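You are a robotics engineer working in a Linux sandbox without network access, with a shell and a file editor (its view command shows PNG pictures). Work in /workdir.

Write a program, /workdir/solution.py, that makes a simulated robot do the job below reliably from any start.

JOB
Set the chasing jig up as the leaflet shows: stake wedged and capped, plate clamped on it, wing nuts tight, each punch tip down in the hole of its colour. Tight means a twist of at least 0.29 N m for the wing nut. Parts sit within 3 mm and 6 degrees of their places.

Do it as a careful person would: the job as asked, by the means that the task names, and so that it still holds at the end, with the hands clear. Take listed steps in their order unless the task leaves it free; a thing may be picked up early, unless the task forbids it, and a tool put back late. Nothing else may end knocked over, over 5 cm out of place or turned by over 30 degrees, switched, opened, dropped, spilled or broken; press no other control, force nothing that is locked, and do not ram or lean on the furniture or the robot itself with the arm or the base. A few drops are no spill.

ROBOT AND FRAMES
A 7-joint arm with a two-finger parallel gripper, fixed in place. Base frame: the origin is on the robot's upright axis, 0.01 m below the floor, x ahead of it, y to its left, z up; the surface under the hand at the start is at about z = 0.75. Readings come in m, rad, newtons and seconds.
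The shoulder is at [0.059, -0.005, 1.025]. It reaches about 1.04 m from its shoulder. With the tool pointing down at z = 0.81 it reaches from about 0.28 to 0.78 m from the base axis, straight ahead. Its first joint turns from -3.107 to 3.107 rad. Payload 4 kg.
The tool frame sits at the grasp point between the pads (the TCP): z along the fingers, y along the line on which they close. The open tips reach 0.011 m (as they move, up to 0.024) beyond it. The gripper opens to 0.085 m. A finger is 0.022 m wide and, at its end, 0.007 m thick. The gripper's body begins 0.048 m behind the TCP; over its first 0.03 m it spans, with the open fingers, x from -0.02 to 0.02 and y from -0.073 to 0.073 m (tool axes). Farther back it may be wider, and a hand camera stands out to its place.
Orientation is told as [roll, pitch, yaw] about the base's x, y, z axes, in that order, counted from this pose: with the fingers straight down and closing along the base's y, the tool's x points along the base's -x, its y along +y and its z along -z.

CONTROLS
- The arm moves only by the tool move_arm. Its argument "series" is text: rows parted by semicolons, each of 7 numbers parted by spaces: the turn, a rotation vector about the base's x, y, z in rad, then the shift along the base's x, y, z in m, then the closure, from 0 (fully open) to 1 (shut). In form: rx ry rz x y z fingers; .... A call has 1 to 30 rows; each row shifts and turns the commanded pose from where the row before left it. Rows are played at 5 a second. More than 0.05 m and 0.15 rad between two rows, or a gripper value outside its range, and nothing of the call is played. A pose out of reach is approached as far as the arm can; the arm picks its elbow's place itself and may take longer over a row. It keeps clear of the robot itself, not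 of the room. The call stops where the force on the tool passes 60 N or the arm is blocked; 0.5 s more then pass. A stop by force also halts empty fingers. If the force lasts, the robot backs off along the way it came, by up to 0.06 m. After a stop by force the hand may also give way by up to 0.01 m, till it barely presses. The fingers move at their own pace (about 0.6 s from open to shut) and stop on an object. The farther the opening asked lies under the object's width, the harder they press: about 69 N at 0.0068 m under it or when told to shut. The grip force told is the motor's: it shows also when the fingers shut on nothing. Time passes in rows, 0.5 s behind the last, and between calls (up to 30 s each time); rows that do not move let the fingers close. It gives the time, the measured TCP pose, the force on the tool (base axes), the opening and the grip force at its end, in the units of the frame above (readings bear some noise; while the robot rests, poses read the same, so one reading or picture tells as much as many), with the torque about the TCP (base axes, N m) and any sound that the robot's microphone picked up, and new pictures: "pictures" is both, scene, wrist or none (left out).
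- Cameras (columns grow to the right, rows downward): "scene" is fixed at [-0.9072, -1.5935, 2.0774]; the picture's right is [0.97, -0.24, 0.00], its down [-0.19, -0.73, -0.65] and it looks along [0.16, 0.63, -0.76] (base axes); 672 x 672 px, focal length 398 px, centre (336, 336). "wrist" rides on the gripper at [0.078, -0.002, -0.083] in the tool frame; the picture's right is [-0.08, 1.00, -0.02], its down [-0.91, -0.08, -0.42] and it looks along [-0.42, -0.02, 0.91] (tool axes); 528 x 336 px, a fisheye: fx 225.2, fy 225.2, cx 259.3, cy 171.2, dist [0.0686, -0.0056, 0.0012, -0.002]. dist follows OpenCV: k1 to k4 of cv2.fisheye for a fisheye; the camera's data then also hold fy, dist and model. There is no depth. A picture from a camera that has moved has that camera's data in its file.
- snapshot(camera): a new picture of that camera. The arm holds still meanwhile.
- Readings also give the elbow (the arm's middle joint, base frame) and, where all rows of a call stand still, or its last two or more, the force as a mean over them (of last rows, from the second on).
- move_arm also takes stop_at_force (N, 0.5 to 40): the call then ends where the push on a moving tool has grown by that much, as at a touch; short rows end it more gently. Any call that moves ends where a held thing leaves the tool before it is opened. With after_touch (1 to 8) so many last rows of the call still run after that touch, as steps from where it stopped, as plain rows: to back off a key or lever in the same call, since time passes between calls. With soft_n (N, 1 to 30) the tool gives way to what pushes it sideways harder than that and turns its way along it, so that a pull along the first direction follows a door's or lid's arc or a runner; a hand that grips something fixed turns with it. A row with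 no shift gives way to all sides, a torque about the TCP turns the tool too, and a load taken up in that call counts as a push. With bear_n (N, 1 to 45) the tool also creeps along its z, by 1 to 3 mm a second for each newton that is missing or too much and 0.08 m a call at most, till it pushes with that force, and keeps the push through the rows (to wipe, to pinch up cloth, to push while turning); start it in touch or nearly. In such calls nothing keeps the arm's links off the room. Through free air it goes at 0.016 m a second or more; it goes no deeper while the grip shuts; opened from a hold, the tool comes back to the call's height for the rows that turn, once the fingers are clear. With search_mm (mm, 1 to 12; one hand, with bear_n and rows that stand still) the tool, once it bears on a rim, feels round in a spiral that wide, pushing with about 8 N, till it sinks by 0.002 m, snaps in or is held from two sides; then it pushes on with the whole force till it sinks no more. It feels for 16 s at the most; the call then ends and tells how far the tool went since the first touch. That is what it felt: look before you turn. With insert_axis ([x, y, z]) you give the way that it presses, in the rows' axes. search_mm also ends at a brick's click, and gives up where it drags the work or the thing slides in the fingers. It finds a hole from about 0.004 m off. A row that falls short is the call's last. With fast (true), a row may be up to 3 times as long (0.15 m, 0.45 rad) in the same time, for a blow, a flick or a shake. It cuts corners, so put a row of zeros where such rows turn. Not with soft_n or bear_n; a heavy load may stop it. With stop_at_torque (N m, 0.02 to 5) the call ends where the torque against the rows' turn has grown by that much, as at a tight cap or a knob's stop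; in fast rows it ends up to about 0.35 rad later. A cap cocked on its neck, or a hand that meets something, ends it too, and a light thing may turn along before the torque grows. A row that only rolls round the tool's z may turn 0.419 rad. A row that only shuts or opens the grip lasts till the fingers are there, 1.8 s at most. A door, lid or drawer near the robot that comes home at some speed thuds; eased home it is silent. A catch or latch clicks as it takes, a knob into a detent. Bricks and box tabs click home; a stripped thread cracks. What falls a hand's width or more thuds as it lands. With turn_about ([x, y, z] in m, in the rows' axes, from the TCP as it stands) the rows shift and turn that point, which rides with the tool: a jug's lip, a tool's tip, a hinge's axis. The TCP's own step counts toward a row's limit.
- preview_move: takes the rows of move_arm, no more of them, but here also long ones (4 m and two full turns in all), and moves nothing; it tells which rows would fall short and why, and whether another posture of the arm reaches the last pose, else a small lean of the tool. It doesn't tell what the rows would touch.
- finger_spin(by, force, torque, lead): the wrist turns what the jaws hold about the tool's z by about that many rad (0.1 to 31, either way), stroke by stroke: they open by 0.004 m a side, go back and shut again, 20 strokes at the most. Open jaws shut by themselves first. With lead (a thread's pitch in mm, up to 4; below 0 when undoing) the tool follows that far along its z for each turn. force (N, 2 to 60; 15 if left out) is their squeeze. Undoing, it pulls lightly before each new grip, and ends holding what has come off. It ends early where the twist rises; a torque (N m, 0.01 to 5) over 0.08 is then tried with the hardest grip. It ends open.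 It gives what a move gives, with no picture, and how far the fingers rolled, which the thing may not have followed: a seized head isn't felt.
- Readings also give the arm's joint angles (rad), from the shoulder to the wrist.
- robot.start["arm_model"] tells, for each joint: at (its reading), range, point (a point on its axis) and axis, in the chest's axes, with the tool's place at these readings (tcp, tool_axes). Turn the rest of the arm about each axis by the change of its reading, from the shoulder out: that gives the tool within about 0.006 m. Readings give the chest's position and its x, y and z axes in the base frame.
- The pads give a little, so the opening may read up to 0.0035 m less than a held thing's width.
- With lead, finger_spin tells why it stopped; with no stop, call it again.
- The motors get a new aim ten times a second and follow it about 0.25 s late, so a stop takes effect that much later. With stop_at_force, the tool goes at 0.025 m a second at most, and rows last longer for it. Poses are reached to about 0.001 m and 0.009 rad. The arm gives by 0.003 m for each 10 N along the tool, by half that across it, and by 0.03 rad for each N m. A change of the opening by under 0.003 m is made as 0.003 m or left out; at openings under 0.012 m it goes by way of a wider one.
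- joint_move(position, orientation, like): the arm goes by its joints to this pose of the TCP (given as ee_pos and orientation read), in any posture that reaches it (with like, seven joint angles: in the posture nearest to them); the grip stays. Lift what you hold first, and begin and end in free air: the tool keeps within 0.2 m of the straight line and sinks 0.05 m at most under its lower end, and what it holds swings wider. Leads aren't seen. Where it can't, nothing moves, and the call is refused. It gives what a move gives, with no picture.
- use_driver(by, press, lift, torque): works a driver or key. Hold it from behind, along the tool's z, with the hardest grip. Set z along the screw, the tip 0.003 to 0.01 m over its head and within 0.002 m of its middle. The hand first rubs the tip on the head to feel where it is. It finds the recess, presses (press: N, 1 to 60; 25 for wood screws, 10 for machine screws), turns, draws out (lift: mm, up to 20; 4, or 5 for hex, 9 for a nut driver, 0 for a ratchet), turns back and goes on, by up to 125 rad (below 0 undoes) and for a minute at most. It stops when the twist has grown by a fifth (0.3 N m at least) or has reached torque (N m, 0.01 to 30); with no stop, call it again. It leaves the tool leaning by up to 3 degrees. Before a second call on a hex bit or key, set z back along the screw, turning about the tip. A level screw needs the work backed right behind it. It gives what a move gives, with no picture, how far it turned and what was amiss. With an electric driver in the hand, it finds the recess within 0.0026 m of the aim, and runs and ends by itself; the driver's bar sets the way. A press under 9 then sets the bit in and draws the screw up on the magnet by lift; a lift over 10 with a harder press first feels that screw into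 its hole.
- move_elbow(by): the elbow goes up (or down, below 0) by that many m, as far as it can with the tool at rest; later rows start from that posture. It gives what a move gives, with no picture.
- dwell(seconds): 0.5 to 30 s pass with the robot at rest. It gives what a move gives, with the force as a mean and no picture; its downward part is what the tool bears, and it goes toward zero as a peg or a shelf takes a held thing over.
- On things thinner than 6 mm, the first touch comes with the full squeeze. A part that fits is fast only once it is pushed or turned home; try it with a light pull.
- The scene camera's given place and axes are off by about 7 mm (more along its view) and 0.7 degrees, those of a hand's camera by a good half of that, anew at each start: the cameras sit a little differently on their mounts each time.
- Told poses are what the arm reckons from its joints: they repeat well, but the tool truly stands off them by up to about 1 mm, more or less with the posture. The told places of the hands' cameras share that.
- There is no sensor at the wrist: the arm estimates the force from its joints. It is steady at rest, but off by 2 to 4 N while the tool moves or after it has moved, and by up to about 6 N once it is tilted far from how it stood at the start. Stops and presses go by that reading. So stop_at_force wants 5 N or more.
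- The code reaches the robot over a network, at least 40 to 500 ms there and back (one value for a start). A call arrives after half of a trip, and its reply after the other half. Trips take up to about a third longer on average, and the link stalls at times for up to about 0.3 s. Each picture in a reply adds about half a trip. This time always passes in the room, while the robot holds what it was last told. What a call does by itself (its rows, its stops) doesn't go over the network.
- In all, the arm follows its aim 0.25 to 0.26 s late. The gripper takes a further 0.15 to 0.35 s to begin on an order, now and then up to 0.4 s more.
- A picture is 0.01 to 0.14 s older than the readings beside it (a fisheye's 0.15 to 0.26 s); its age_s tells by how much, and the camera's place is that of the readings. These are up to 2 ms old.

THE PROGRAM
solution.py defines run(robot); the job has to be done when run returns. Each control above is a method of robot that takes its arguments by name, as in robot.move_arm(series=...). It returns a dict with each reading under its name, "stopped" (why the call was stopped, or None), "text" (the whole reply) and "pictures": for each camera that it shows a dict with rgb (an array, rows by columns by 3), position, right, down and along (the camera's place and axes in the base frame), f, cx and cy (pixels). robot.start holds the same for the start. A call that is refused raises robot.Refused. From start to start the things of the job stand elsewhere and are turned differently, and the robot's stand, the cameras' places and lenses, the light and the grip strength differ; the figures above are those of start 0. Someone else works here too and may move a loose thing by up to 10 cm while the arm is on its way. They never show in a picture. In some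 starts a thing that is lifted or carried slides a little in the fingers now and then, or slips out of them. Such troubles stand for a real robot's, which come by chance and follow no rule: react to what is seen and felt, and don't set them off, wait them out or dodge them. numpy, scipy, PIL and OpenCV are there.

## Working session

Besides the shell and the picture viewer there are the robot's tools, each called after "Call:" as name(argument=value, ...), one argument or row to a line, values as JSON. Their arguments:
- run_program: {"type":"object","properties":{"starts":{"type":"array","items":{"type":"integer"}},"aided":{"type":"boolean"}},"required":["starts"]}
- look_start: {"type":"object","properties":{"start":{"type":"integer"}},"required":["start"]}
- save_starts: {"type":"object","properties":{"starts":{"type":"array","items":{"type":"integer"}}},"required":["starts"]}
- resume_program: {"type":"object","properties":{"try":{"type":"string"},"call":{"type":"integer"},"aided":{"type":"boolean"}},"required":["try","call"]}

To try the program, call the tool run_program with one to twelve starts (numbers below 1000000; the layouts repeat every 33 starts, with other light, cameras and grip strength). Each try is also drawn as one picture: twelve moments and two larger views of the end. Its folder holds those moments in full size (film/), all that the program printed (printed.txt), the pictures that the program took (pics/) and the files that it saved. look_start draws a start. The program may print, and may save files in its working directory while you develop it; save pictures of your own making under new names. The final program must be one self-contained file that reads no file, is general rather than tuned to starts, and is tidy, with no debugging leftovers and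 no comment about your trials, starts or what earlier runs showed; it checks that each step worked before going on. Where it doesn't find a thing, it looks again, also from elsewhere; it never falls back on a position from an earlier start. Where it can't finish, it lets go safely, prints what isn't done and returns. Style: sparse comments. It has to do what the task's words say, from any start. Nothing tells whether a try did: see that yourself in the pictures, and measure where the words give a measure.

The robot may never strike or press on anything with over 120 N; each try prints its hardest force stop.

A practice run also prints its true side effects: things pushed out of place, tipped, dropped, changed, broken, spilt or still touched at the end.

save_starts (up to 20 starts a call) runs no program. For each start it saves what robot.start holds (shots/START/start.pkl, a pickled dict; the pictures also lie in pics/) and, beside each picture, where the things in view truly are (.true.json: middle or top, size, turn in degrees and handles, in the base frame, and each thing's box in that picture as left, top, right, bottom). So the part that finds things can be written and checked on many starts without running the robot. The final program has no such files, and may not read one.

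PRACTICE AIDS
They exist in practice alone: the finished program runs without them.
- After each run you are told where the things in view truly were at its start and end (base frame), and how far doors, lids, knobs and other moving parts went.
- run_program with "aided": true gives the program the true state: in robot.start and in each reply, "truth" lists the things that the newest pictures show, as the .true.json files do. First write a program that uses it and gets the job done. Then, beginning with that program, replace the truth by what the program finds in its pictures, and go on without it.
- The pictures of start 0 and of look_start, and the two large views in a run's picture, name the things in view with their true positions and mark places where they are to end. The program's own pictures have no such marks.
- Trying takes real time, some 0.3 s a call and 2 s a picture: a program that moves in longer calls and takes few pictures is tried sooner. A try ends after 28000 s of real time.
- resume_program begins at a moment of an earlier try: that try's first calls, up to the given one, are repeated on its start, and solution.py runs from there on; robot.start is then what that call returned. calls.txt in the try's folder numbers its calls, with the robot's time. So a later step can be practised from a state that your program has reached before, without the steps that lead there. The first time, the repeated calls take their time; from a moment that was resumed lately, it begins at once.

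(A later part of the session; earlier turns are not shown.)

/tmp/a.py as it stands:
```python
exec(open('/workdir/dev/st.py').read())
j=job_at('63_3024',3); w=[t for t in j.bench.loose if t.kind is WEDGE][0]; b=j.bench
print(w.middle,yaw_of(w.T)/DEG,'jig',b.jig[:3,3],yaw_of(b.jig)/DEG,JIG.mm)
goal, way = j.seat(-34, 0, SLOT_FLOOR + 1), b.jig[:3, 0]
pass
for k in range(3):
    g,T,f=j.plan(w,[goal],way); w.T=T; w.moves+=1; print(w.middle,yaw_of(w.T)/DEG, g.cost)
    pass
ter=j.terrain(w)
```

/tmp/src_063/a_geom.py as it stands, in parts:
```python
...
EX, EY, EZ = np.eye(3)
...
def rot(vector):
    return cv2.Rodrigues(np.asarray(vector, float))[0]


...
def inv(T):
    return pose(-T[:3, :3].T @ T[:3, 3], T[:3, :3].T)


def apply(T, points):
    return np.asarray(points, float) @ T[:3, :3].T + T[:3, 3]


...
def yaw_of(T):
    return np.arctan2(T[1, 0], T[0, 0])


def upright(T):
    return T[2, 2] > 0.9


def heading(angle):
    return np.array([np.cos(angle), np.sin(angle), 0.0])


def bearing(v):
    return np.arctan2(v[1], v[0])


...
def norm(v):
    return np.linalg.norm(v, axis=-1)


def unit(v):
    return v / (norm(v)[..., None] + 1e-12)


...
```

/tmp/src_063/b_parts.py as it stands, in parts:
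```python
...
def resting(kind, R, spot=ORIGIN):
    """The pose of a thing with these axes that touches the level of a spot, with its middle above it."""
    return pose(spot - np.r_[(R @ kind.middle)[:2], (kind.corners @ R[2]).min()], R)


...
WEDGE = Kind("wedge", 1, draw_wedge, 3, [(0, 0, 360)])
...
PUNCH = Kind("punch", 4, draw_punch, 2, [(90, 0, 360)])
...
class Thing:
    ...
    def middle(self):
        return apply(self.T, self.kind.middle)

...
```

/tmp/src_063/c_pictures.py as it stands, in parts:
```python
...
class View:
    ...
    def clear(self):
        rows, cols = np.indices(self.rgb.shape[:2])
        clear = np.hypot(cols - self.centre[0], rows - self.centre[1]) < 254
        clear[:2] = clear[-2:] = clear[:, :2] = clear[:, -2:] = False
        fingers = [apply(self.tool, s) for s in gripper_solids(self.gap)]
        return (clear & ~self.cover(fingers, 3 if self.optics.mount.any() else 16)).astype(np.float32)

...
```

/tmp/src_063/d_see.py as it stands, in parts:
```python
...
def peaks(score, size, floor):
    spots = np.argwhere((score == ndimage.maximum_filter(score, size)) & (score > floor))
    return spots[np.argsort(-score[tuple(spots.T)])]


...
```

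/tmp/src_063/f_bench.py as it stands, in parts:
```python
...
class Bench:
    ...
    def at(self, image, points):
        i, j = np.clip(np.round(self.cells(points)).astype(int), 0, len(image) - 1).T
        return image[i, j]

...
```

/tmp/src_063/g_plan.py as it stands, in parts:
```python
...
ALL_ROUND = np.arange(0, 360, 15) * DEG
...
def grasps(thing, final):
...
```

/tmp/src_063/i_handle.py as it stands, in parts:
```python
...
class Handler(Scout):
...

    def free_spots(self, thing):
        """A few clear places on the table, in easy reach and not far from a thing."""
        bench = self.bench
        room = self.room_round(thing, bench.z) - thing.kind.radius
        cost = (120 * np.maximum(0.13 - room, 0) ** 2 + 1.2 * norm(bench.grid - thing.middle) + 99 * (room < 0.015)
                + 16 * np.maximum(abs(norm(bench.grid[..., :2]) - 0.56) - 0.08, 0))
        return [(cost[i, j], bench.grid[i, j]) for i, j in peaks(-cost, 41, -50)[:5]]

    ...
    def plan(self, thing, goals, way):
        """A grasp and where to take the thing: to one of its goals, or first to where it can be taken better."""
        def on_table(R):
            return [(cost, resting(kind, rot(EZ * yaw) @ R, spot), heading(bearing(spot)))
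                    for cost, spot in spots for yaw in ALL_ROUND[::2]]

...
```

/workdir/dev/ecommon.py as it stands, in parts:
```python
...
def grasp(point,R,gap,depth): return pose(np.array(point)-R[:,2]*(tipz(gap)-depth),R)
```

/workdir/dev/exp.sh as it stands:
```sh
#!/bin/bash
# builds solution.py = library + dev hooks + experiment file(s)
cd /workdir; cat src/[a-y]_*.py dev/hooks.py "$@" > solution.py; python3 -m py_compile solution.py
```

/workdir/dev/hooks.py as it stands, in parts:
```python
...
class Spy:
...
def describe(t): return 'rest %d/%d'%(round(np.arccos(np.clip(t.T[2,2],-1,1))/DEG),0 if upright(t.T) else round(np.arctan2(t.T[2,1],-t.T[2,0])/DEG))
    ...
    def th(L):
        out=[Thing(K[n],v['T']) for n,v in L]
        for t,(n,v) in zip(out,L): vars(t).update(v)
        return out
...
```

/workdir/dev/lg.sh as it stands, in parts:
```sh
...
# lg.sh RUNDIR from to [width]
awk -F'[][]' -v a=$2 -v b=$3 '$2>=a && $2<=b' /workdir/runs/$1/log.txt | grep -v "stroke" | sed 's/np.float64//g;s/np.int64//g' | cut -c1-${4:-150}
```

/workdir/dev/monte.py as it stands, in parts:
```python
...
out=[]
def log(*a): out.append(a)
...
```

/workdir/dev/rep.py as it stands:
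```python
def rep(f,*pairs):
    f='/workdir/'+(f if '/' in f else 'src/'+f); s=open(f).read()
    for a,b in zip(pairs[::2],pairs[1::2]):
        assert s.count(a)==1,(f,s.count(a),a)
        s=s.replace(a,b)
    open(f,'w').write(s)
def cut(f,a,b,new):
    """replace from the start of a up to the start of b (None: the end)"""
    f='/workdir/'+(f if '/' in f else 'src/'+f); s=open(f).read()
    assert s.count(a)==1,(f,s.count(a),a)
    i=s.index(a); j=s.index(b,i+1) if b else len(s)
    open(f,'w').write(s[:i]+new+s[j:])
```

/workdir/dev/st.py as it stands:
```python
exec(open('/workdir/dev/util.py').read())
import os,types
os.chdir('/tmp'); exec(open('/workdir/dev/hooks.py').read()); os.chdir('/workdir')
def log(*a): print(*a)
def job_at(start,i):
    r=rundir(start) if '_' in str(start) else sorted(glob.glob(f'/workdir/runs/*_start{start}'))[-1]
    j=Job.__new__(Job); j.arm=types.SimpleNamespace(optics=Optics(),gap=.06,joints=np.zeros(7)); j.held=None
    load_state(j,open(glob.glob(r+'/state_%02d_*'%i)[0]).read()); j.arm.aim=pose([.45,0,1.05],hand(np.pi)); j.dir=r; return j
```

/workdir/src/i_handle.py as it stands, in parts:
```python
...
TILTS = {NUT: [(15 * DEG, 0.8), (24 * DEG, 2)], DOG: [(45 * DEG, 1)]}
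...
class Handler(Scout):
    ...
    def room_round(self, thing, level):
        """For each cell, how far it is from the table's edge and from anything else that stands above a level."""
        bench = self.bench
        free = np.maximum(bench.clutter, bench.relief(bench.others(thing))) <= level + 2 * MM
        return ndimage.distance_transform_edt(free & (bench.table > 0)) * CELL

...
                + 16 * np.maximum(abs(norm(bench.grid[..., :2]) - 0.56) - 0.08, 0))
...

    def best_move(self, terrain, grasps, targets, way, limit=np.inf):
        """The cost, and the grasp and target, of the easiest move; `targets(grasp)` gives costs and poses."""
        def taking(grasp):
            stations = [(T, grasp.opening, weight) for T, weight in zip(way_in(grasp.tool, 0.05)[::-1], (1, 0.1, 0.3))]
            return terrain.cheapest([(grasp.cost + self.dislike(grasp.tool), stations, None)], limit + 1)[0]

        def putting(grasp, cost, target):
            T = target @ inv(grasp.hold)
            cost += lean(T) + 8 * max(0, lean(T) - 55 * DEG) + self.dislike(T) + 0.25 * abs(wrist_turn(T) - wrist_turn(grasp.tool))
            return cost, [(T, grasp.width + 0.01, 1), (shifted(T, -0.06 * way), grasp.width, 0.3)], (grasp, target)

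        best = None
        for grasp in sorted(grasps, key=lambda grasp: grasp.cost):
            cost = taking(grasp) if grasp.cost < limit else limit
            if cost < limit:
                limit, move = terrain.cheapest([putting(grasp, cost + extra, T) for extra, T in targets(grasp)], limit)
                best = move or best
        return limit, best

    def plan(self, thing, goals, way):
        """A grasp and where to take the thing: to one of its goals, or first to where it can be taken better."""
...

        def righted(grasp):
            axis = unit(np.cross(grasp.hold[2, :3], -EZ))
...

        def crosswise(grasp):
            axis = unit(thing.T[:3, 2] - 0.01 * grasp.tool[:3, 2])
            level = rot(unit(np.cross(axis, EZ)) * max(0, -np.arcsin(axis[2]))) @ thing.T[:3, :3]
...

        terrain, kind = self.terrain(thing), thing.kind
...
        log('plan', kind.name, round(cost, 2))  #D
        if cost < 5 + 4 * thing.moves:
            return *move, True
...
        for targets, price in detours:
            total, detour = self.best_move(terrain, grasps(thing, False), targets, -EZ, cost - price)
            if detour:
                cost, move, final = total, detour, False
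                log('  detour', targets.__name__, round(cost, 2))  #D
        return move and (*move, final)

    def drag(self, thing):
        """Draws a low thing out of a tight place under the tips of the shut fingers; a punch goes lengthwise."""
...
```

View /workdir/pics/m.png

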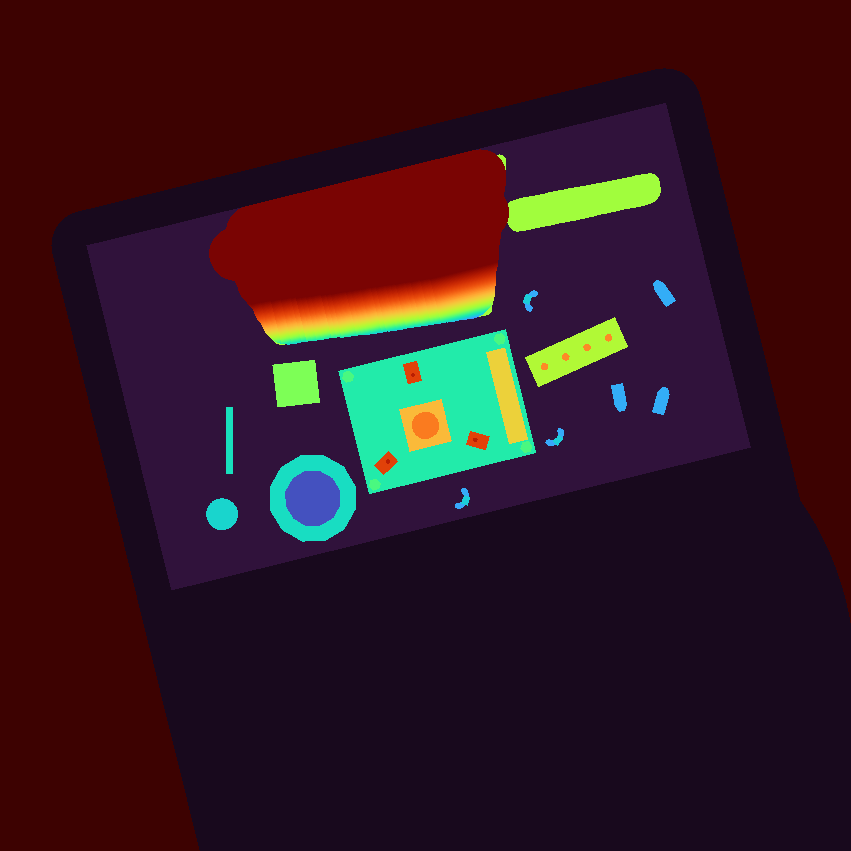

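```bash
cd /workdir && cp -r src /tmp/src_063 && python3 - <<'E'
exec(open('/workdir/dev/rep.py').read())
cut('i_handle.py','    def free_spots(self, thing):','    def best_move(','''    def free_places(self, thing):
        """Costs, turns and spots of a few clear places on the table, in easy reach and not far from a thing."""
        bench, kind, room = self.bench, thing.kind, self.room_round(thing, self.bench.z)
        spare = room - kind.radius * (0.4 if kind is WEDGE else 1)
        cost = (120 * np.maximum(0.13 - spare, 0) ** 2 + 1.2 * norm(bench.grid - thing.middle) + 99 * (spare < 0.015)
                + 16 * np.maximum(abs(norm(bench.grid[..., :2]) - 0.56) - 0.08, 0))
        for (i, j), yaw in itertools.product(peaks(-cost, 41, -50)[:5], ALL_ROUND[::2]):
            if bench.at(room, apply(resting(kind, rot(EZ * yaw), bench.grid[i, j]), kind.hull)).min() > 0.014:
                yield cost[i, j], rot(EZ * yaw), bench.grid[i, j]

''')
cut('i_handle.py','        def on_table(R):','        for targets, price in detours:','''        def to_goal(T, limit=np.inf):
            return self.best_move(terrain, grasps(Thing(kind, T), True), lambda _: [(0, goal) for goal in goals], way, limit)

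        def righted(grasp):
            axis = unit(np.cross(grasp.hold[2, :3], -EZ))
            return [(cost + extra + then, resting(kind, R @ rot(axis * tilt), spot))
                    for tilt, extra in [(0, 0)] + TILTS.get(kind, []) for (cost, R, spot), then in zip(places, onward)]

        def crosswise(grasp):
            axis = unit(thing.T[:3, 2] - 0.01 * grasp.tool[:3, 2])
            level = rot(unit(np.cross(axis, EZ)) * max(0, -np.arcsin(axis[2]))) @ thing.T[:3, :3]
            return [(cost + 3 * abs(heading(bearing(spot)) @ R @ level[:, 2]), resting(kind, R @ level, spot))
                    for cost, R, spot in places]

        terrain, kind = self.terrain(thing), thing.kind
        cost, move = to_goal(thing.T)
        log('plan', kind.name, round(cost, 2))  #D
        if cost < 5 + 4 * thing.moves:
            return *move, True
        places, final = list(self.free_places(thing)), True
        onward = [to_goal(resting(kind, R, spot), 10)[0] for _, R, spot in places if kind is not PUNCH]
        detours = [(righted, 0.5)] + [(crosswise, 6 + 4 * thing.moves)] * (not upright(thing.T))
''')
E
cat dev/monte.py; sed -i 's/print(j.free_spots(w))/pass/; /^for g in grasps/,$d' /tmp/a.py; time python3 /tmp/a.py
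```

```text
exec(open('/workdir/dev/st.py').read())
out=[]
def log(*a): out.append(a)
rng=np.random.default_rng(1); kind={k.name:k for k in KINDS}[sys.argv[1]]; N=int(sys.argv[2]); tot=bad=0
for r in sorted(sum((glob.glob('/workdir/runs/%03d_start*'%int(n)) for n in sys.argv[3:]),[])):
    name=r.split('/')[-1].replace('start',''); j=job_at(name,2); b=j.bench; j.shunned=[]
    goals,way={STAKE:(spun(j.seat(0,0,STAKE_SEAT),(0,np.pi)),-EZ),WEDGE:([j.seat(-34,0,45)],b.jig[:3,0]),CAP:(spun(j.seat(0,0,CAP_SEAT),ALL_ROUND),-EZ),PLATE:(spun(j.seat(0,0,PLATE_SEAT),ALL_ROUND),-EZ),DOG:([j.seat(STUD,0,POST_TOP,POSTS[0])],-EZ),NUT:(spun(j.seat(STUD,0,STUD_TOP-3,POSTS[0]),ALL_ROUND),-EZ)}[kind]
    order=[STAKE,WEDGE,CAP,PLATE,DOG,NUT]; b.loose=[t for t in b.loose if t.kind not in order[:order.index(kind)]]
    L=[t for t in b.loose if t.kind is kind]; n=0
    while n<N:
        th=L[rng.integers(len(L))]; T0=th.T; spot=np.r_[th.middle[:2],b.z]+heading(rng.uniform(0,7))*rng.uniform(.06,.12)
        rest=kind.rests[rng.integers(len(kind.rests))][0]
        th.T=flat(spot,rng.uniform(0,7))@rest; ter=j.terrain(th); P=apply(th.T,kind.hull); P[:,2]+=0.001
        if ter.depth(P,0)<0 and b.at(b.table,P).all():
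            n+=1; tot+=1; out.clear(); m=j.plan(th,goals,way)
            if not m or out[-1][2]>12:
                bad+=not m; print(name,describe(th),apply(inv(b.jig),th.middle).round(2),'r %.2f'%norm(th.middle[:2]),'axis %d'%(wrap(bearing(th.T[:3,2])-bearing(th.middle))/DEG),'FAIL' if not m else out[-1][1:],flush=True)
        th.T=T0
print(bad,tot)
[0.5219 0.7009 0.7558] -165.72055689243894 jig [0.494  0.2582 0.7453] 13.905114555709558 0.0010908316960103837
plan wedge inf
  detour righted 5.04
[ 0.508  -0.2978  0.7558] 29.999999999999996 1.0471975511965976
plan wedge 0.66
[0.458  0.2493 0.8048] 13.905114555709558 0.1
plan wedge 0.53
[0.458  0.2493 0.8048] 13.905114555709558 0.1
real	0m1.867s
user	0m1.846s
sys	0m0.123s
```

```bash
cd /workdir && python3 - <<'E'
s=open('/workdir/dev/monte.py').read()
a=s.index("            n+=1; tot+=1"); b=s.index("        th.T=T0")
s=s[:a]+'''            n+=1; tot+=1; out.clear(); d0=(name,describe(th),apply(inv(b.jig),th.middle).round(2),'r %.2f'%norm(th.middle[:2])); th.moves=0; t0=time.time()
            for k in range(5):
                m=j.plan(th,goals,way)
                if not m or m[2]: break
                T=m[1]; mid=apply(T,kind.middle); th.moves+=1
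                if out[-1][1]=='righted': th.T=resting(kind,rot(EZ*yaw_of(T)),np.r_[mid[:2],b.z])
                else: th.T=T
            hist[k if m else -1]+=1; worst=max(worst,time.time()-t0)
            if not m or k>2: print(*d0,'FAIL' if not m else '',k,[o[1:] for o in out],flush=True)
'''+s[b:]
s=s.replace("tot=bad=0","tot=bad=worst=0; hist=collections.Counter()").replace("print(bad,tot)","print(kind.name,sorted(hist.items()),round(worst,1))")
open('/workdir/dev/monte2.py','w').write(s)
E
(timeout 550 python3 dev/monte2.py wedge 6 59 61 63; timeout 200 python3 dev/monte2.py dog 3 59 61 63) > /tmp/m1.txt 2>&1 & (timeout 560 python3 dev/monte2.py "wing nut" 4 59 61 63) > /tmp/m2.txt 2>&1; wait; cat /tmp/m1.txt /tmp/m2.txt | sed 's/np.float64//g' | cut -c1-260
```

```text
059_3000 rest 0/0 [0.01 0.54 0.01] r 0.85 FAIL 0 [('wedge', inf)]
059_3004 rest 0/0 [0.25 0.37 0.01] r 0.87 FAIL 0 [('wedge', inf)]
061_3013 rest 0/0 [0.02 0.47 0.01] r 0.84 FAIL 0 [('wedge', inf)]
061_3013 rest 0/0 [-0.    0.49  0.01] r 0.85 FAIL 0 [('wedge', inf)]
061_3019 rest 0/0 [0.3  0.31 0.01] r 0.93 FAIL 0 [('wedge', inf)]
061_3019 rest 0/0 [0.26 0.3  0.01] r 0.88 FAIL 0 [('wedge', inf)]
063_3024 rest 0/0 [0.09 0.49 0.01] r 0.89 FAIL 0 [('wedge', inf)]
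063_3024 rest 0/0 [0.09 0.52 0.01] r 0.91 FAIL 0 [('wedge', inf)]
063_3024 rest 0/0 [0.24 0.45 0.01] r 0.98 FAIL 0 [('wedge', inf)]
063_3025 rest 0/0 [0.21 0.35 0.01] r 0.88 FAIL 0 [('wedge', inf)]
063_3027 rest 0/0 [0.23 0.34 0.01] r 0.88 FAIL 0 [('wedge', inf)]
063_3027 rest 0/0 [0.27 0.18 0.01] r 0.85 FAIL 0 [('wedge', inf)]
063_3028 rest 0/0 [0.28 0.27 0.01] r 0.80 FAIL 0 [('wedge', inf)]
063_3029 rest 0/0 [0.12 0.51 0.01] r 0.91 FAIL 0 [('wedge', inf)]
063_3031 rest 0/0 [-0.03  0.5   0.01] r 0.84 FAIL 0 [('wedge', inf)]
wedge [(-1, 15), (0, 138), (1, 45)] 2.5
059_3003 rest 90/90 [ 0.27 -0.49  0.01] r 0.97 FAIL 0 [('dog', inf)]
059_3005 rest 90/90 [ 0.29 -0.26  0.01] r 0.82 FAIL 0 [('dog', inf)]
059_3005 rest 90/90 [ 0.26 -0.3   0.01] r 0.79 FAIL 0 [('dog', inf)]
059_3006 rest 90/90 [ 0.2  -0.35  0.01] r 0.74 FAIL 0 [('dog', inf)]
063_3023 rest 0/0 [-0.04 -0.41  0.01] r 0.57 FAIL 0 [('dog', inf)]
063_3023 rest 90/90 [-0.   -0.27  0.01] r 0.51 FAIL 0 [('dog', inf)]
063_3025 rest 90/90 [ 0.26 -0.24  0.01] r 0.87 FAIL 0 [('dog', inf)]
dog [(-1, 7), (0, 38), (1, 50), (2, 4)] 4.8
059_3002 rest 0/0 [-0.02 -0.31  0.01] r 0.49 FAIL 0 [('wing nut', inf)]
059_3003 rest 90/0 [ 0.03 -0.55  0.01] r 0.81 FAIL 0 [('wing nut', inf)]
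059_3004 rest 121/0 [ 0.2  -0.58  0.01] r 0.93 FAIL 0 [('wing nut', inf)]
061_3012 rest 0/0 [ 0.07 -0.33  0.01] r 0.60 FAIL 0 [('wing nut', inf)]
061_3012 rest 121/0 [0.17 0.   0.01] r 0.60 FAIL 0 [('wing nut', inf)]
061_3014 rest 90/17 [-0.12 -0.11  0.01] r 0.31 FAIL 0 [('wing nut', inf)]
061_3014 rest 121/0 [-0.16 -0.11  0.01] r 0.27 FAIL 0 [('wing nut', inf)]
061_3015 rest 90/-17 [-0.18 -0.13  0.01] r 0.25 FAIL 0 [('wing nut', inf)]
061_3015 rest 121/0 [-0.19 -0.14  0.01] r 0.24 FAIL 0 [('wing nut', inf)]
061_3019 rest 121/0 [ 0.15 -0.36  0.01] r 0.73 FAIL 0 [('wing nut', inf)]
061_3020 rest 90/-17 [ 0.26 -0.27  0.01] r 0.86 FAIL 0 [('wing nut', inf)]
061_3020 rest 90/0 [ 0.26 -0.27  0.01] r 0.85 FAIL 0 [('wing nut', inf)]
063_3024 rest 121/0 [-0.13 -0.18  0.01] r 0.42 FAIL 0 [('wing nut', inf)]
063_3024 rest 0/0 [-0.02 -0.23  0.01] r 0.53 FAIL 0 [('wing nut', inf)]
063_3026 rest 121/0 [-0.07 -0.25  0.01] r 0.48 FAIL 0 [('wing nut', inf)]
063_3028 rest 121/0 [ 0.07 -0.26  0.01] r 0.60 FAIL 0 [('wing nut', inf)]
063_3031 rest 121/0 [-0.   -0.22  0.01] r 0.53 FAIL 0 [('wing nut', inf)]
063_3032 rest 90/17 [ 0.11 -0.3   0.01] r 0.62 FAIL 0 [('wing nut', inf)]
wing nut [(-1, 18), (0, 16), (1, 65), (2, 33)] 3.2
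```

```bash
cd /workdir && python3 - <<'E'
s=open('/workdir/dev/monte2.py').read()
s=s.replace("            hist[k if m else -1]+=1;","""            drag=False
            if not m:
                j.arm.jaws=lambda g:1/0
                try: j.drag(th)
                except ZeroDivisionError: drag=True
                except Trouble: pass
            hist[k if m else -1-(not drag)]+=1;""").replace("if not m or k>2:","if not (m or drag) or k>2:")
open('/workdir/dev/monte2.py','w').write(s)
E
(timeout 250 python3 dev/monte2.py wedge 6 59 61 63; timeout 300 python3 dev/monte2.py plate 1 59 61 63) > /tmp/m1.txt 2>&1 & (timeout 560 python3 dev/monte2.py stake 1 59 61 63) > /tmp/m2.txt 2>&1; wait; cat /tmp/m1.txt /tmp/m2.txt | sed 's/np.float64//g' | cut -c1-260
```

```text
061_3019 rest 0/0 [0.3  0.31 0.01] r 0.93 FAIL 0 [('wedge', inf)]
063_3024 rest 0/0 [0.24 0.45 0.01] r 0.98 FAIL 0 [('wedge', inf)]
wedge [(-2, 2), (-1, 13), (0, 138), (1, 45)] 2.4
plate [(0, 33)] 1.9
stake [(0, 5), (1, 12), (2, 16)] 11.2
```

```bash
cd /workdir && dev/exp.sh
```

```text
(no output)
```

Call:
run_program(
  starts=[3033,3034,3035,3036,3037,3038,3039,3040,3041,3042,3043,3057],
)

```text
start 3033: the program ran to its end; ended at 1387 s after 707 calls; force stops 0; side effects: none; picture: runs/064_start3033/film.png
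truly, at the start (base frame, m): round steel stake middle [0.305, 0.654, 0.775], turned 67.0 degrees; pale wedge middle [-0.096, 0.755, 0.749], turned -19.0 degrees; leather cap middle [0.057, 0.773, 0.748], turned -29.0 degrees; fish scale plate middle [0.04, 0.593, 0.748], turned 51.0 degrees; clamp dog middle [0.532, 0.219, 0.744], turned -99.0 degrees; clamp dog middle [0.295, 0.204, 0.744], turned 46.0 degrees; clamp dog middle [0.4, 0.306, 0.744], turned 151.0 degrees; red banded punch middle [0.578, 0.344, 0.791], turned 32.0 degrees; yellow banded punch middle [0.646, 0.297, 0.791], turned 105.0 degrees; green banded punch middle [0.612, 0.32, 0.791], turned 103.0 degrees; blue banded punch middle [0.545, 0.367, 0.791], turned 43.0 degrees; wing nut middle [0.694, 0.183, 0.747], turned 58.0 degrees; wing nut middle [0.533, 0.125, 0.747], turned 108.0 degrees; wing nut middle [0.463, 0.129, 0.747], turned -13.0 degrees
truly, at the end (base frame, m): fish scale plate middle [0.245, 0.449, 0.856], turned 22.0 degrees; clamp dog middle [0.27, 0.361, 0.87], turned -75.0 degrees; clamp dog middle [0.159, 0.472, 0.87], turned 164.0 degrees; clamp dog middle [0.311, 0.512, 0.87], turned 45.0 degrees; red banded punch middle [0.319, 0.306, 0.808], turned 36.0 degrees; yellow banded punch middle [0.349, 0.337, 0.808], turned 118.0 degrees; green banded punch middle [0.38, 0.367, 0.808], turned 122.0 degrees; blue banded punch middle [0.41, 0.397, 0.808], turned 60.0 degrees; wing nut middle [0.27, 0.36, 0.884], turned 30.0 degrees; wing nut middle [0.158, 0.472, 0.884], turned 32.0 degrees; wing nut middle [0.311, 0.512, 0.884], turned 35.0 degrees; stake keeper middle [0.171, 0.733, 0.758], turned 7.0 degrees
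Wing nut tightened with 0.71 N m.
Wing nut tightened with 0.90 N m.
Wing nut tightened with 0.82 N m.
The chasing jig is set up.

start 3034: the program ran to its end; ended at 1650 s after 754 calls; force stops 0; side effects: none; picture: runs/064_start3034/film.png
truly, at the start (base frame, m): round steel stake middle [0.549, 0.371, 0.779], turned -120.0 degrees; pale wedge middle [0.035, 0.694, 0.749], turned 139.0 degrees; leather cap middle [0.342, 0.809, 0.747], turned 156.0 degrees; fish scale plate middle [0.127, 0.534, 0.747], turned -29.0 degrees; clamp dog middle [0.401, 0.121, 0.743], turned -140.0 degrees; clamp dog middle [0.671, 0.304, 0.743], turned -56.0 degrees; clamp dog middle [0.63, -0.039, 0.743], turned -74.0 degrees; red banded punch middle [0.566, 0.2, 0.796], turned 18.0 degrees; yellow banded punch middle [0.584, 0.157, 0.796], turned -123.0 degrees; green banded punch middle [0.603, 0.113, 0.796], turned 116.0 degrees; blue banded punch middle [0.621, 0.07, 0.796], turned -149.0 degrees; wing nut middle [0.473, 0.103, 0.746], turned 3.0 degrees; wing nut middle [0.219, 0.289, 0.746], turned -142.0 degrees; wing nut middle [0.545, 0.444, 0.746], turned -51.0 degrees; punch stand middle [0.594, 0.135, 0.765], turned -67.0 degrees
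truly, at the end (base frame, m): pale wedge middle [0.327, 0.355, 0.797], turned -54.0 degrees; fish scale plate middle [0.344, 0.367, 0.872], turned 52.0 degrees; clamp dog middle [0.249, 0.408, 0.888], turned 157.0 degrees; clamp dog middle [0.427, 0.427, 0.888], turned 36.0 degrees; clamp dog middle [0.354, 0.264, 0.888], turned -83.0 degrees; red banded punch middle [0.402, 0.192, 0.816], turned 11.0 degrees; yellow banded punch middle [0.44, 0.221, 0.816], turned -80.0 degrees; green banded punch middle [0.481, 0.25, 0.816], turned 163.0 degrees; blue banded punch middle [0.521, 0.278, 0.816], turned -132.0 degrees; wing nut middle [0.354, 0.262, 0.904], turned 156.0 degrees; wing nut middle [0.247, 0.409, 0.904], turned -169.0 degrees; wing nut middle [0.428, 0.428, 0.904], turned 177.0 degrees; stake keeper middle [0.284, 0.591, 0.759], turned -63.0 degrees; punch stand middle [0.593, 0.135, 0.765], turned -67.0 degrees
Wing nut tightened with 0.69 N m.
Wing nut tightened with 0.85 N m.
Wing nut tightened with 0.69 N m.
The chasing jig is set up.

start 3035: the program ran to its end; ended at 1797 s after 786 calls; force stops 0; side effects: none; picture: runs/064_start3035/film.png
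truly, at the start (base frame, m): round steel stake middle [0.681, 0.113, 0.772], turned -110.0 degrees; pale wedge middle [0.667, 0.259, 0.744], turned 53.0 degrees; leather cap middle [0.513, 0.39, 0.742], turned 118.0 degrees; fish scale plate middle [0.438, 0.237, 0.743], turned -34.0 degrees; clamp dog middle [0.321, -0.524, 0.738], turned -102.0 degrees; clamp dog middle [0.461, -0.534, 0.738], turned -169.0 degrees; clamp dog middle [0.529, -0.258, 0.738], turned 52.0 degrees; red banded punch middle [0.375, -0.444, 0.789], turned 0.0 degrees; yellow banded punch middle [0.396, -0.405, 0.789], turned -28.0 degrees; green banded punch middle [0.417, -0.366, 0.789], turned 23.0 degrees; blue banded punch middle [0.437, -0.327, 0.789], turned -39.0 degrees; wing nut middle [0.201, -0.381, 0.741], turned -99.0 degrees; wing nut middle [0.315, 0.023, 0.741], turned 12.0 degrees; wing nut middle [0.4, -0.233, 0.741], turned -9.0 degrees; punch stand middle [0.406, -0.386, 0.759], turned -118.0 degrees
truly, at the end (base frame, m): pale wedge middle [0.436, -0.011, 0.789], turned -101.0 degrees; fish scale plate middle [0.454, -0.015, 0.859], turned -61.0 degrees; clamp dog middle [0.424, 0.077, 0.874], turned 108.0 degrees; clamp dog middle [0.391, -0.087, 0.874], turned -131.0 degrees; clamp dog middle [0.55, -0.035, 0.874], turned -11.0 degrees; red banded punch middle [0.37, -0.164, 0.807], turned 31.0 degrees; yellow banded punch middle [0.415, -0.174, 0.807], turned -58.0 degrees; green banded punch middle [0.46, -0.183, 0.807], turned 91.0 degrees; blue banded punch middle [0.505, -0.193, 0.807], turned -28.0 degrees; wing nut middle [0.389, -0.088, 0.889], turned 64.0 degrees; wing nut middle [0.551, -0.035, 0.889], turned 89.0 degrees; wing nut middle [0.424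, 0.078, 0.889], turned 107.0 degrees; stake keeper middle [0.594, 0.158, 0.753], turned -144.0 degrees; leaflet middle [0.849, -0.011, 0.871], turned -101.0 degrees
Wing nut tightened with 0.91 N m.
Wing nut tightened with 0.73 N m.
Wing nut tightened with 0.78 N m.
The chasing jig is set up.

start 3036: the program ran to its end; ended at 1535 s after 749 calls; force stops 0; side effects: none; picture: runs/064_start3036/film.png
truly, at the start (base frame, m): round steel stake middle [0.741, 0.08, 0.787], turned -8.0 degrees; pale wedge middle [0.467, 0.467, 0.76], turned -87.0 degrees; leather cap middle [0.704, 0.431, 0.759], turned -22.0 degrees; fish scale plate middle [0.453, 0.256, 0.759], turned 124.0 degrees; clamp dog middle [0.585, -0.265, 0.755], turned 131.0 degrees; clamp dog middle [0.755, -0.417, 0.755], turned -31.0 degrees; clamp dog middle [0.449, -0.184, 0.755], turned 23.0 degrees; red banded punch middle [0.671, -0.203, 0.803], turned 127.0 degrees; yellow banded punch middle [0.674, -0.287, 0.803], turned -173.0 degrees; green banded punch middle [0.672, -0.245, 0.803], turned 160.0 degrees; blue banded punch middle [0.675, -0.33, 0.803], turned 32.0 degrees; wing nut middle [0.433, -0.084, 0.758], turned -123.0 degrees; wing nut middle [0.565, -0.439, 0.758], turned 156.0 degrees; wing nut middle [0.531, -0.355, 0.758], turned 16.0 degrees
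truly, at the end (base frame, m): fish scale plate middle [0.572, 0.031, 0.87], turned 97.0 degrees; clamp dog middle [0.521, 0.109, 0.885], turned 122.0 degrees; clamp dog middle [0.529, -0.051, 0.885], turned -117.0 degrees; clamp dog middle [0.664, 0.035, 0.885], turned 3.0 degrees; red banded punch middle [0.529, -0.128, 0.82], turned 126.0 degrees; yellow banded punch middle [0.572, -0.126, 0.82], turned -111.0 degrees; green banded punch middle [0.617, -0.123, 0.82], turned 175.0 degrees; blue banded punch middle [0.66, -0.122, 0.82], turned 50.0 degrees; wing nut middle [0.666, 0.035, 0.9], turned 136.0 degrees; wing nut middle [0.528, -0.052, 0.9], turned 113.0 degrees; wing nut middle [0.521, 0.111, 0.9], turned 128.0 degrees; stake keeper middle [0.624, 0.296, 0.769], turned -63.0 degrees; punch stand middle [0.673, -0.266, 0.775], turned -88.0 degrees
Wing nut tightened with 0.75 N m.
Wing nut tightened with 0.93 N m.
Wing nut tightened with 0.86 N m.
The chasing jig is set up.

start 3037: the program ran to its end; ended at 1701 s after 785 calls; force stops 0; side effects: none; picture: runs/064_start3037/film.png
truly, at the start (base frame, m): round steel stake middle [0.479, 0.55, 0.78], turned -40.0 degrees; pale wedge middle [0.284, 0.725, 0.753], turned 74.0 degrees; leather cap middle [0.075, 0.672, 0.751], turned 110.0 degrees; fish scale plate middle [0.181, 0.516, 0.752], turned 113.0 degrees; clamp dog middle [0.521, -0.011, 0.748], turned -169.0 degrees; clamp dog middle [0.628, -0.033, 0.748], turned 28.0 degrees; clamp dog middle [0.6, 0.12, 0.748], turned -87.0 degrees; red banded punch middle [0.72, 0.108, 0.796], turned -13.0 degrees; yellow banded punch middle [0.675, 0.178, 0.796], turned -138.0 degrees; green banded punch middle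 [0.697, 0.143, 0.796], turned -20.0 degrees; blue banded punch middle [0.652, 0.214, 0.796], turned 7.0 degrees; wing nut middle [0.702, 0.26, 0.75], turned -48.0 degrees; wing nut middle [0.862, 0.11, 0.75], turned -87.0 degrees; wing nut middle [0.553, 0.065, 0.75], turned 147.0 degrees; punch stand middle [0.686, 0.161, 0.768], turned -57.0 degrees
truly, at the end (base frame, m): pale wedge middle [0.389, 0.332, 0.797], turned -50.0 degrees; fish scale plate middle [0.403, 0.343, 0.863], turned 79.0 degrees; clamp dog middle [0.315, 0.375, 0.877], turned 160.0 degrees; clamp dog middle [0.42, 0.252, 0.877], turned -78.0 degrees; clamp dog middle [0.474, 0.404, 0.877], turned 40.0 degrees; red banded punch middle [0.467, 0.192, 0.813], turned 2.0 degrees; yellow banded punch middle [0.5, 0.221, 0.813], turned -133.0 degrees; green banded punch middle [0.534, 0.25, 0.813], turned -9.0 degrees; blue banded punch middle [0.568, 0.279, 0.813], turned 20.0 degrees; wing nut middle [0.314, 0.375, 0.892], turned -66.0 degrees; wing nut middle [0.42, 0.251, 0.892], turned -105.0 degrees; wing nut middle [0.474, 0.405, 0.892], turned 104.0 degrees; stake keeper middle [0.375, 0.581, 0.762], turned -79.0 degrees; punch stand middle [0.686, 0.161, 0.768], turned -57.0 degrees
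Wing nut tightened with 0.84 N m.
Wing nut tightened with 0.61 N m.
Wing nut tightened with 1.03 N m.
The chasing jig is set up.

start 3038: the program ran to its end; ended at 1421 s after 671 calls; force stops 0; side effects: none; picture: runs/064_start3038/film.png
truly, at the start (base frame, m): round steel stake middle [0.74, 0.512, 0.771], turned -143.0 degrees; pale wedge middle [0.407, 0.619, 0.743], turned -53.0 degrees; leather cap middle [0.621, 0.495, 0.742], turned -31.0 degrees; fish scale plate middle [0.386, 0.42, 0.742], turned -163.0 degrees; clamp dog middle [0.328, 0.125, 0.738], turned -61.0 degrees; clamp dog middle [0.72, -0.015, 0.738], turned 45.0 degrees; clamp dog middle [0.412, -0.055, 0.738], turned -162.0 degrees; red banded punch middle [0.556, -0.128, 0.786], turned 15.0 degrees; yellow banded punch middle [0.602, -0.199, 0.786], turned -47.0 degrees; green banded punch middle [0.579, -0.163, 0.786], turned -105.0 degrees; blue banded punch middle [0.533, -0.092, 0.786], turned -106.0 degrees; wing nut middle [0.576, -0.303, 0.741], turned -147.0 degrees; wing nut middle [0.501, -0.223, 0.741], turned 107.0 degrees; wing nut middle [0.756, -0.128, 0.741], turned -105.0 degrees; stake keeper middle [0.621, 0.362, 0.753], turned -38.0 degrees
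truly, at the end (base frame, m): fish scale plate middle [0.494, 0.162, 0.854], turned 174.0 degrees; clamp dog middle [0.437, 0.236, 0.868], turned 127.0 degrees; clamp dog middle [0.587, 0.174, 0.868], turned 8.0 degrees; clamp dog middle [0.46, 0.075, 0.868], turned -112.0 degrees; red banded punch middle [0.467, -0.001, 0.804], turned 33.0 degrees; yellow banded punch middle [0.51, 0.005, 0.804], turned -15.0 degrees; green banded punch middle [0.554, 0.011, 0.804], turned -90.0 degrees; blue banded punch middle [0.598, 0.017, 0.804], turned -89.0 degrees; wing nut middle [0.459, 0.074, 0.883], turned -61.0 degrees; wing nut middle [0.437, 0.236, 0.883], turned -37.0 degrees; wing nut middle [0.588, 0.174, 0.883], turned -54.0 degrees; stake keeper middle [0.621, 0.362, 0.753], turned -38.0 degrees; punch stand middle [0.567, -0.145, 0.758], turned -57.0 degrees; leaflet middle [0.829, 0.216, 0.858], turned -82.0 degrees
Wing nut tightened with 0.92 N m.
Wing nut tightened with 0.81 N m.
Wing nut tightened with 0.70 N m.
The chasing jig is set up.

start 3039: the program ran to its end; ended at 1394 s after 763 calls; force stops 0; side effects: none; picture: runs/064_start3039/film.png
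truly, at the start (base frame, m): round steel stake middle [0.29, 0.79, 0.773], turned -105.0 degrees; pale wedge middle [-0.003, 0.619, 0.744], turned -30.0 degrees; leather cap middle [-0.045, 0.682, 0.743], turned -77.0 degrees; fish scale plate middle [0.093, 0.487, 0.743], turned 122.0 degrees; clamp dog middle [0.556, 0.093, 0.739], turned -113.0 degrees; clamp dog middle [0.632, 0.329, 0.739], turned -33.0 degrees; clamp dog middle [0.54, -0.017, 0.739], turned 21.0 degrees; red banded punch middle [0.623, 0.184, 0.79], turned -175.0 degrees; yellow banded punch middle [0.558, 0.248, 0.79], turned 27.0 degrees; green banded punch middle [0.525, 0.279, 0.79], turned -68.0 degrees; blue banded punch middle [0.59, 0.216, 0.79], turned 40.0 degrees; wing nut middle [0.333, 0.107, 0.742], turned 140.0 degrees; wing nut middle [0.694, 0.229, 0.742], turned -6.0 degrees; wing nut middle [0.645, -0.005, 0.742], turned -118.0 degrees; punch stand middle [0.574, 0.232, 0.76], turned -44.0 degrees
truly, at the end (base frame, m): fish scale plate middle [0.3, 0.376, 0.863], turned 78.0 degrees; clamp dog middle [0.328, 0.279, 0.879], turned -75.0 degrees; clamp dog middle [0.371, 0.447, 0.879], turned 46.0 degrees; clamp dog middle [0.204, 0.401, 0.879], turned 165.0 degrees; red banded punch middle [0.384, 0.219, 0.809], turned -162.0 degrees; yellow banded punch middle [0.417, 0.252, 0.809], turned 62.0 degrees; green banded punch middle [0.451, 0.288, 0.809], turned -69.0 degrees; blue banded punch middle [0.484, 0.322, 0.809], turned 57.0 degrees; wing nut middle [0.372, 0.448, 0.895], turned 29.0 degrees; wing nut middle [0.203, 0.4, 0.895], turned 54.0 degrees; wing nut middle [0.328, 0.278, 0.895], turned 41.0 degrees; stake keeper middle [0.268, 0.603, 0.754], turned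 -47.0 degrees; punch stand middle [0.574, 0.232, 0.76], turned -44.0 degrees
Wing nut tightened with 0.83 N m.
Wing nut tightened with 0.65 N m.
Wing nut tightened with 0.77 N m.
The chasing jig is set up.

start 3040: the program ran to its end; ended at 1873 s after 859 calls; force stops 0; side effects: cb nut2 on the floor; picture: runs/064_start3040/film.png
truly, at the start (base frame, m): round steel stake middle [0.642, 0.143, 0.778], turned 40.0 degrees; pale wedge middle [0.564, 0.533, 0.751], turned 111.0 degrees; leather cap middle [0.713, 0.476, 0.75], turned 64.0 degrees; fish scale plate middle [0.392, 0.344, 0.75], turned -87.0 degrees; clamp dog middle [0.391, -0.248, 0.746], turned -92.0 degrees; clamp dog middle [0.444, -0.419, 0.746], turned 107.0 degrees; clamp dog middle [0.429, -0.324, 0.746], turned -168.0 degrees; red banded punch middle [0.486, -0.24, 0.794], turned 153.0 degrees; yellow banded punch middle [0.485, -0.197, 0.794], turned -121.0 degrees; green banded punch middle [0.484, -0.111, 0.794], turned -101.0 degrees; blue banded punch middle [0.485, -0.154, 0.794], turned -74.0 degrees; wing nut middle [0.351, -0.173, 0.749], turned -106.0 degrees; wing nut middle [0.579, -0.271, 0.749], turned -178.0 degrees
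truly, at the end (base frame, m): fish scale plate middle [0.462, 0.121, 0.863], turned -115.0 degrees; clamp dog middle [0.556, 0.127, 0.877], turned 3.0 degrees; clamp dog middle [0.418, 0.038, 0.877], turned -117.0 degrees; clamp dog middle [0.411, 0.201, 0.877], turned 123.0 degrees; red banded punch middle [0.486, -0.24, 0.794], turned 153.0 degrees; yellow banded punch middle [0.485, -0.197, 0.794], turned -121.0 degrees; green banded punch middle [0.484, -0.111, 0.794], turned -101.0 degrees; blue banded punch middle [0.485, -0.154, 0.794], turned -74.0 degrees; wing nut middle [0.41, 0.202, 0.892], turned -140.0 degrees; wing nut middle [0.556, 0.127, 0.892], turned 26.0 degrees; punch stand middle [0.485, -0.175, 0.766], turned -89.0 degrees; stake keeper middle [0.596, 0.322, 0.76], turned -123.0 degrees
Wing nut tightened with 0.51 N m.
Wing nut tightened with 0.73 N m.
Stopped because the wing nut is not where it was. Not done: start wing nut 3, tighten wing nut 3, rack punch 1, rack punch 2, rack punch 3, rack punch 4, check the clamped plate.

start 3041: the program ran to its end; ended at 1501 s after 792 calls; force stops 0; side effects: none; picture: runs/064_start3041/film.png
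truly, at the start (base frame, m): round steel stake middle [0.671, 0.032, 0.787], turned -174.0 degrees; pale wedge middle [0.545, 0.388, 0.758], turned 12.0 degrees; leather cap middle [0.475, 0.321, 0.757], turned 59.0 degrees; fish scale plate middle [0.686, 0.311, 0.757], turned 123.0 degrees; clamp dog middle [0.352, -0.507, 0.752], turned -13.0 degrees; clamp dog middle [0.238, -0.485, 0.752], turned -17.0 degrees; clamp dog middle [0.554, -0.373, 0.752], turned 75.0 degrees; red banded punch middle [0.423, -0.326, 0.803], turned 160.0 degrees; yellow banded punch middle [0.416, -0.37, 0.803], turned -105.0 degrees; green banded punch middle [0.409, -0.414, 0.803], turned 89.0 degrees; blue banded punch middle [0.431, -0.281, 0.803], turned 100.0 degrees; wing nut middle [0.179, -0.401, 0.756], turned 170.0 degrees; wing nut middle [0.35, -0.246, 0.756], turned -91.0 degrees; wing nut middle [0.311, -0.317, 0.756], turned 52.0 degrees
truly, at the end (base frame, m): pale wedge middle [0.429, -0.036, 0.804], turned -104.0 degrees; fish scale plate middle [0.446, -0.04, 0.875], turned 125.0 degrees; clamp dog middle [0.421, 0.053, 0.89], turned 106.0 degrees; clamp dog middle [0.378, -0.112, 0.89], turned -133.0 degrees; clamp dog middle [0.543, -0.066, 0.89], turned -14.0 degrees; red banded punch middle [0.356, -0.189, 0.822], turned 171.0 degrees; yellow banded punch middle [0.4, -0.201, 0.822], turned -65.0 degrees; green banded punch middle [0.446, -0.213, 0.822], turned 114.0 degrees; blue banded punch middle [0.49, -0.224, 0.822], turned 110.0 degrees; wing nut middle [0.377, -0.113, 0.906], turned 134.0 degrees; wing nut middle [0.544, -0.066, 0.906], turned -26.0 degrees; wing nut middle [0.42, 0.055, 0.906], turned 156.0 degrees; stake keeper middle [0.569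, 0.13, 0.768], turned -78.0 degrees; punch stand middle [0.42, -0.348, 0.774], turned -99.0 degrees; leaflet middle [0.795, -0.135, 0.89], turned -105.0 degrees
Wing nut tightened with 0.66 N m.
Wing nut tightened with 0.99 N m.
Wing nut tightened with 0.87 N m.
The chasing jig is set up.

start 3042: the program ran to its end; ended at 1398 s after 726 calls; force stops 0; side effects: none; picture: runs/064_start3042/film.png
truly, at the start (base frame, m): round steel stake middle [0.58, 0.653, 0.774], turned -74.0 degrees; pale wedge middle [0.252, 0.717, 0.747], turned 116.0 degrees; leather cap middle [0.655, 0.295, 0.746], turned 89.0 degrees; fish scale plate middle [0.337, 0.498, 0.746], turned 169.0 degrees; clamp dog middle [0.524, 0.048, 0.742], turned 55.0 degrees; clamp dog middle [0.426, 0.006, 0.742], turned -93.0 degrees; clamp dog middle [0.631, -0.127, 0.742], turned 88.0 degrees; yellow banded punch middle [0.69, 0.052, 0.79], turned -55.0 degrees; green banded punch middle [0.695, 0.094, 0.79], turned 66.0 degrees; blue banded punch middle [0.7, 0.135, 0.79], turned 91.0 degrees; wing nut middle [0.302, 0.187, 0.745], turned -73.0 degrees; wing nut middle [0.584, 0.082, 0.745], turned 5.0 degrees; wing nut middle [0.511, -0.173, 0.745], turned 62.0 degrees
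truly, at the end (base frame, m): fish scale plate middle [0.467, 0.263, 0.857], turned 150.0 degrees; clamp dog middle [0.555, 0.281, 0.871], turned 11.0 degrees; clamp dog middle [0.405, 0.333, 0.871], turned 131.0 degrees; clamp dog middle [0.436, 0.175, 0.871], turned -109.0 degrees; red banded punch middle [0.448, 0.101, 0.807], turned -83.0 degrees; yellow banded punch middle [0.491, 0.11, 0.807], turned -53.0 degrees; green banded punch middle [0.534, 0.119, 0.807], turned 23.0 degrees; blue banded punch middle [0.576, 0.126, 0.807], turned 95.0 degrees; wing nut middle [0.404, 0.333, 0.885], turned 6.0 degrees; wing nut middle [0.557, 0.282, 0.885], turned -6.0 degrees; wing nut middle [0.436, 0.175, 0.885], turned -12.0 degrees; punch stand middle [0.693, 0.073, 0.762], turned -97.0 degrees; stake keeper middle [0.597, 0.51, 0.756], turned -71.0 degrees
Wing nut tightened with 0.79 N m.
Wing nut tightened with 0.69 N m.
Wing nut tightened with 0.76 N m.
The chasing jig is set up.

start 3043: the program ran to its end; ended at 1411 s after 747 calls; force stops 0; side effects: none; picture: runs/064_start3043/film.png
truly, at the start (base frame, m): round steel stake middle [0.347, 0.692, 0.774], turned -51.0 degrees; pale wedge middle [0.054, 0.598, 0.745], turned 134.0 degrees; leather cap middle [0.146, 0.696, 0.744], turned -23.0 degrees; fish scale plate middle [0.196, 0.46, 0.744], turned -21.0 degrees; clamp dog middle [0.225, 0.251, 0.739], turned 96.0 degrees; clamp dog middle [0.5, 0.058, 0.739], turned 14.0 degrees; clamp dog middle [0.546, -0.19, 0.739], turned -116.0 degrees; red banded punch middle [0.663, 0.033, 0.792], turned -158.0 degrees; yellow banded punch middle [0.691, -0.004, 0.792], turned 76.0 degrees; green banded punch middle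 [0.608, 0.107, 0.792], turned 170.0 degrees; blue banded punch middle [0.635, 0.07, 0.792], turned 178.0 degrees; wing nut middle [0.388, -0.001, 0.742], turned 148.0 degrees; wing nut middle [0.338, 0.094, 0.742], turned 141.0 degrees; wing nut middle [0.681, -0.076, 0.742], turned 32.0 degrees; punch stand middle [0.649, 0.051, 0.761], turned -53.0 degrees
truly, at the end (base frame, m): pale wedge middle [0.35, 0.287, 0.793], turned -55.0 degrees; fish scale plate middle [0.367, 0.298, 0.865], turned -44.0 degrees; clamp dog middle [0.448, 0.358, 0.881], turned 36.0 degrees; clamp dog middle [0.274, 0.341, 0.881], turned 156.0 degrees; clamp dog middle [0.376, 0.198, 0.881], turned -85.0 degrees; red banded punch middle [0.421, 0.129, 0.811], turned -141.0 degrees; yellow banded punch middle [0.46, 0.156, 0.811], turned 89.0 degrees; green banded punch middle [0.499, 0.184, 0.811], turned -146.0 degrees; blue banded punch middle [0.539, 0.212, 0.811], turned -160.0 degrees; wing nut middle [0.272, 0.341, 0.897], turned -142.0 degrees; wing nut middle [0.45, 0.358, 0.897], turned -164.0 degrees; wing nut middle [0.376, 0.196, 0.897], turned 27.0 degrees; leaflet middle [0.627, 0.46, 0.868], turned -45.0 degrees; stake keeper middle [0.313, 0.582, 0.755], turned -52.0 degrees
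Wing nut tightened with 1.15 N m.
Wing nut tightened with 0.85 N m.
Wing nut tightened with 0.87 N m.
The chasing jig is set up.

start 3057: the program ran to its end; ended at 1824 s after 819 calls; force stops 0; side effects: none; picture: runs/064_start3057/film.png
truly, at the start (base frame, m): round steel stake middle [0.501, 0.601, 0.786], turned 58.0 degrees; pale wedge middle [0.523, 0.698, 0.756], turned 104.0 degrees; leather cap middle [0.318, 0.663, 0.755], turned 33.0 degrees; fish scale plate middle [0.349, 0.482, 0.755], turned 19.0 degrees; clamp dog middle [0.549, -0.131, 0.751], turned 12.0 degrees; clamp dog middle [0.759, -0.219, 0.751], turned -145.0 degrees; clamp dog middle [0.544, -0.216, 0.751], turned 164.0 degrees; red banded punch middle [0.669, -0.109, 0.804], turned 29.0 degrees; blue banded punch middle [0.65, -0.066, 0.804], turned 71.0 degrees; wing nut middle [0.469, -0.004, 0.754], turned 134.0 degrees; wing nut middle [0.348, 0.182, 0.754], turned 160.0 degrees; wing nut middle [0.744, 0.047, 0.754], turned -20.0 degrees
truly, at the end (base frame, m): fish scale plate middle [0.496, 0.256, 0.878], turned 3.0 degrees; clamp dog middle [0.593, 0.281, 0.894], turned 14.0 degrees; clamp dog middle [0.466, 0.158, 0.894], turned -106.0 degrees; clamp dog middle [0.423, 0.331, 0.894], turned 134.0 degrees; red banded punch middle [0.483, 0.075, 0.823], turned 50.0 degrees; yellow banded punch middle [0.529, 0.087, 0.823], turned -44.0 degrees; green banded punch middle [0.577, 0.099, 0.823], turned 133.0 degrees; blue banded punch middle [0.624, 0.111, 0.823], turned 87.0 degrees; wing nut middle [0.423, 0.332, 0.91], turned -53.0 degrees; wing nut middle [0.595, 0.281, 0.91], turned -70.0 degrees; wing nut middle [0.466, 0.157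, 0.91], turned 95.0 degrees; stake keeper middle [0.579, 0.515, 0.767], turned -84.0 degrees; leaflet middle [0.784, 0.357, 0.884], turned -82.0 degrees
Wing nut tightened with 0.62 N m.
Wing nut tightened with 0.66 N m.
Wing nut tightened with 0.62 N m.
The chasing jig is set up.
```

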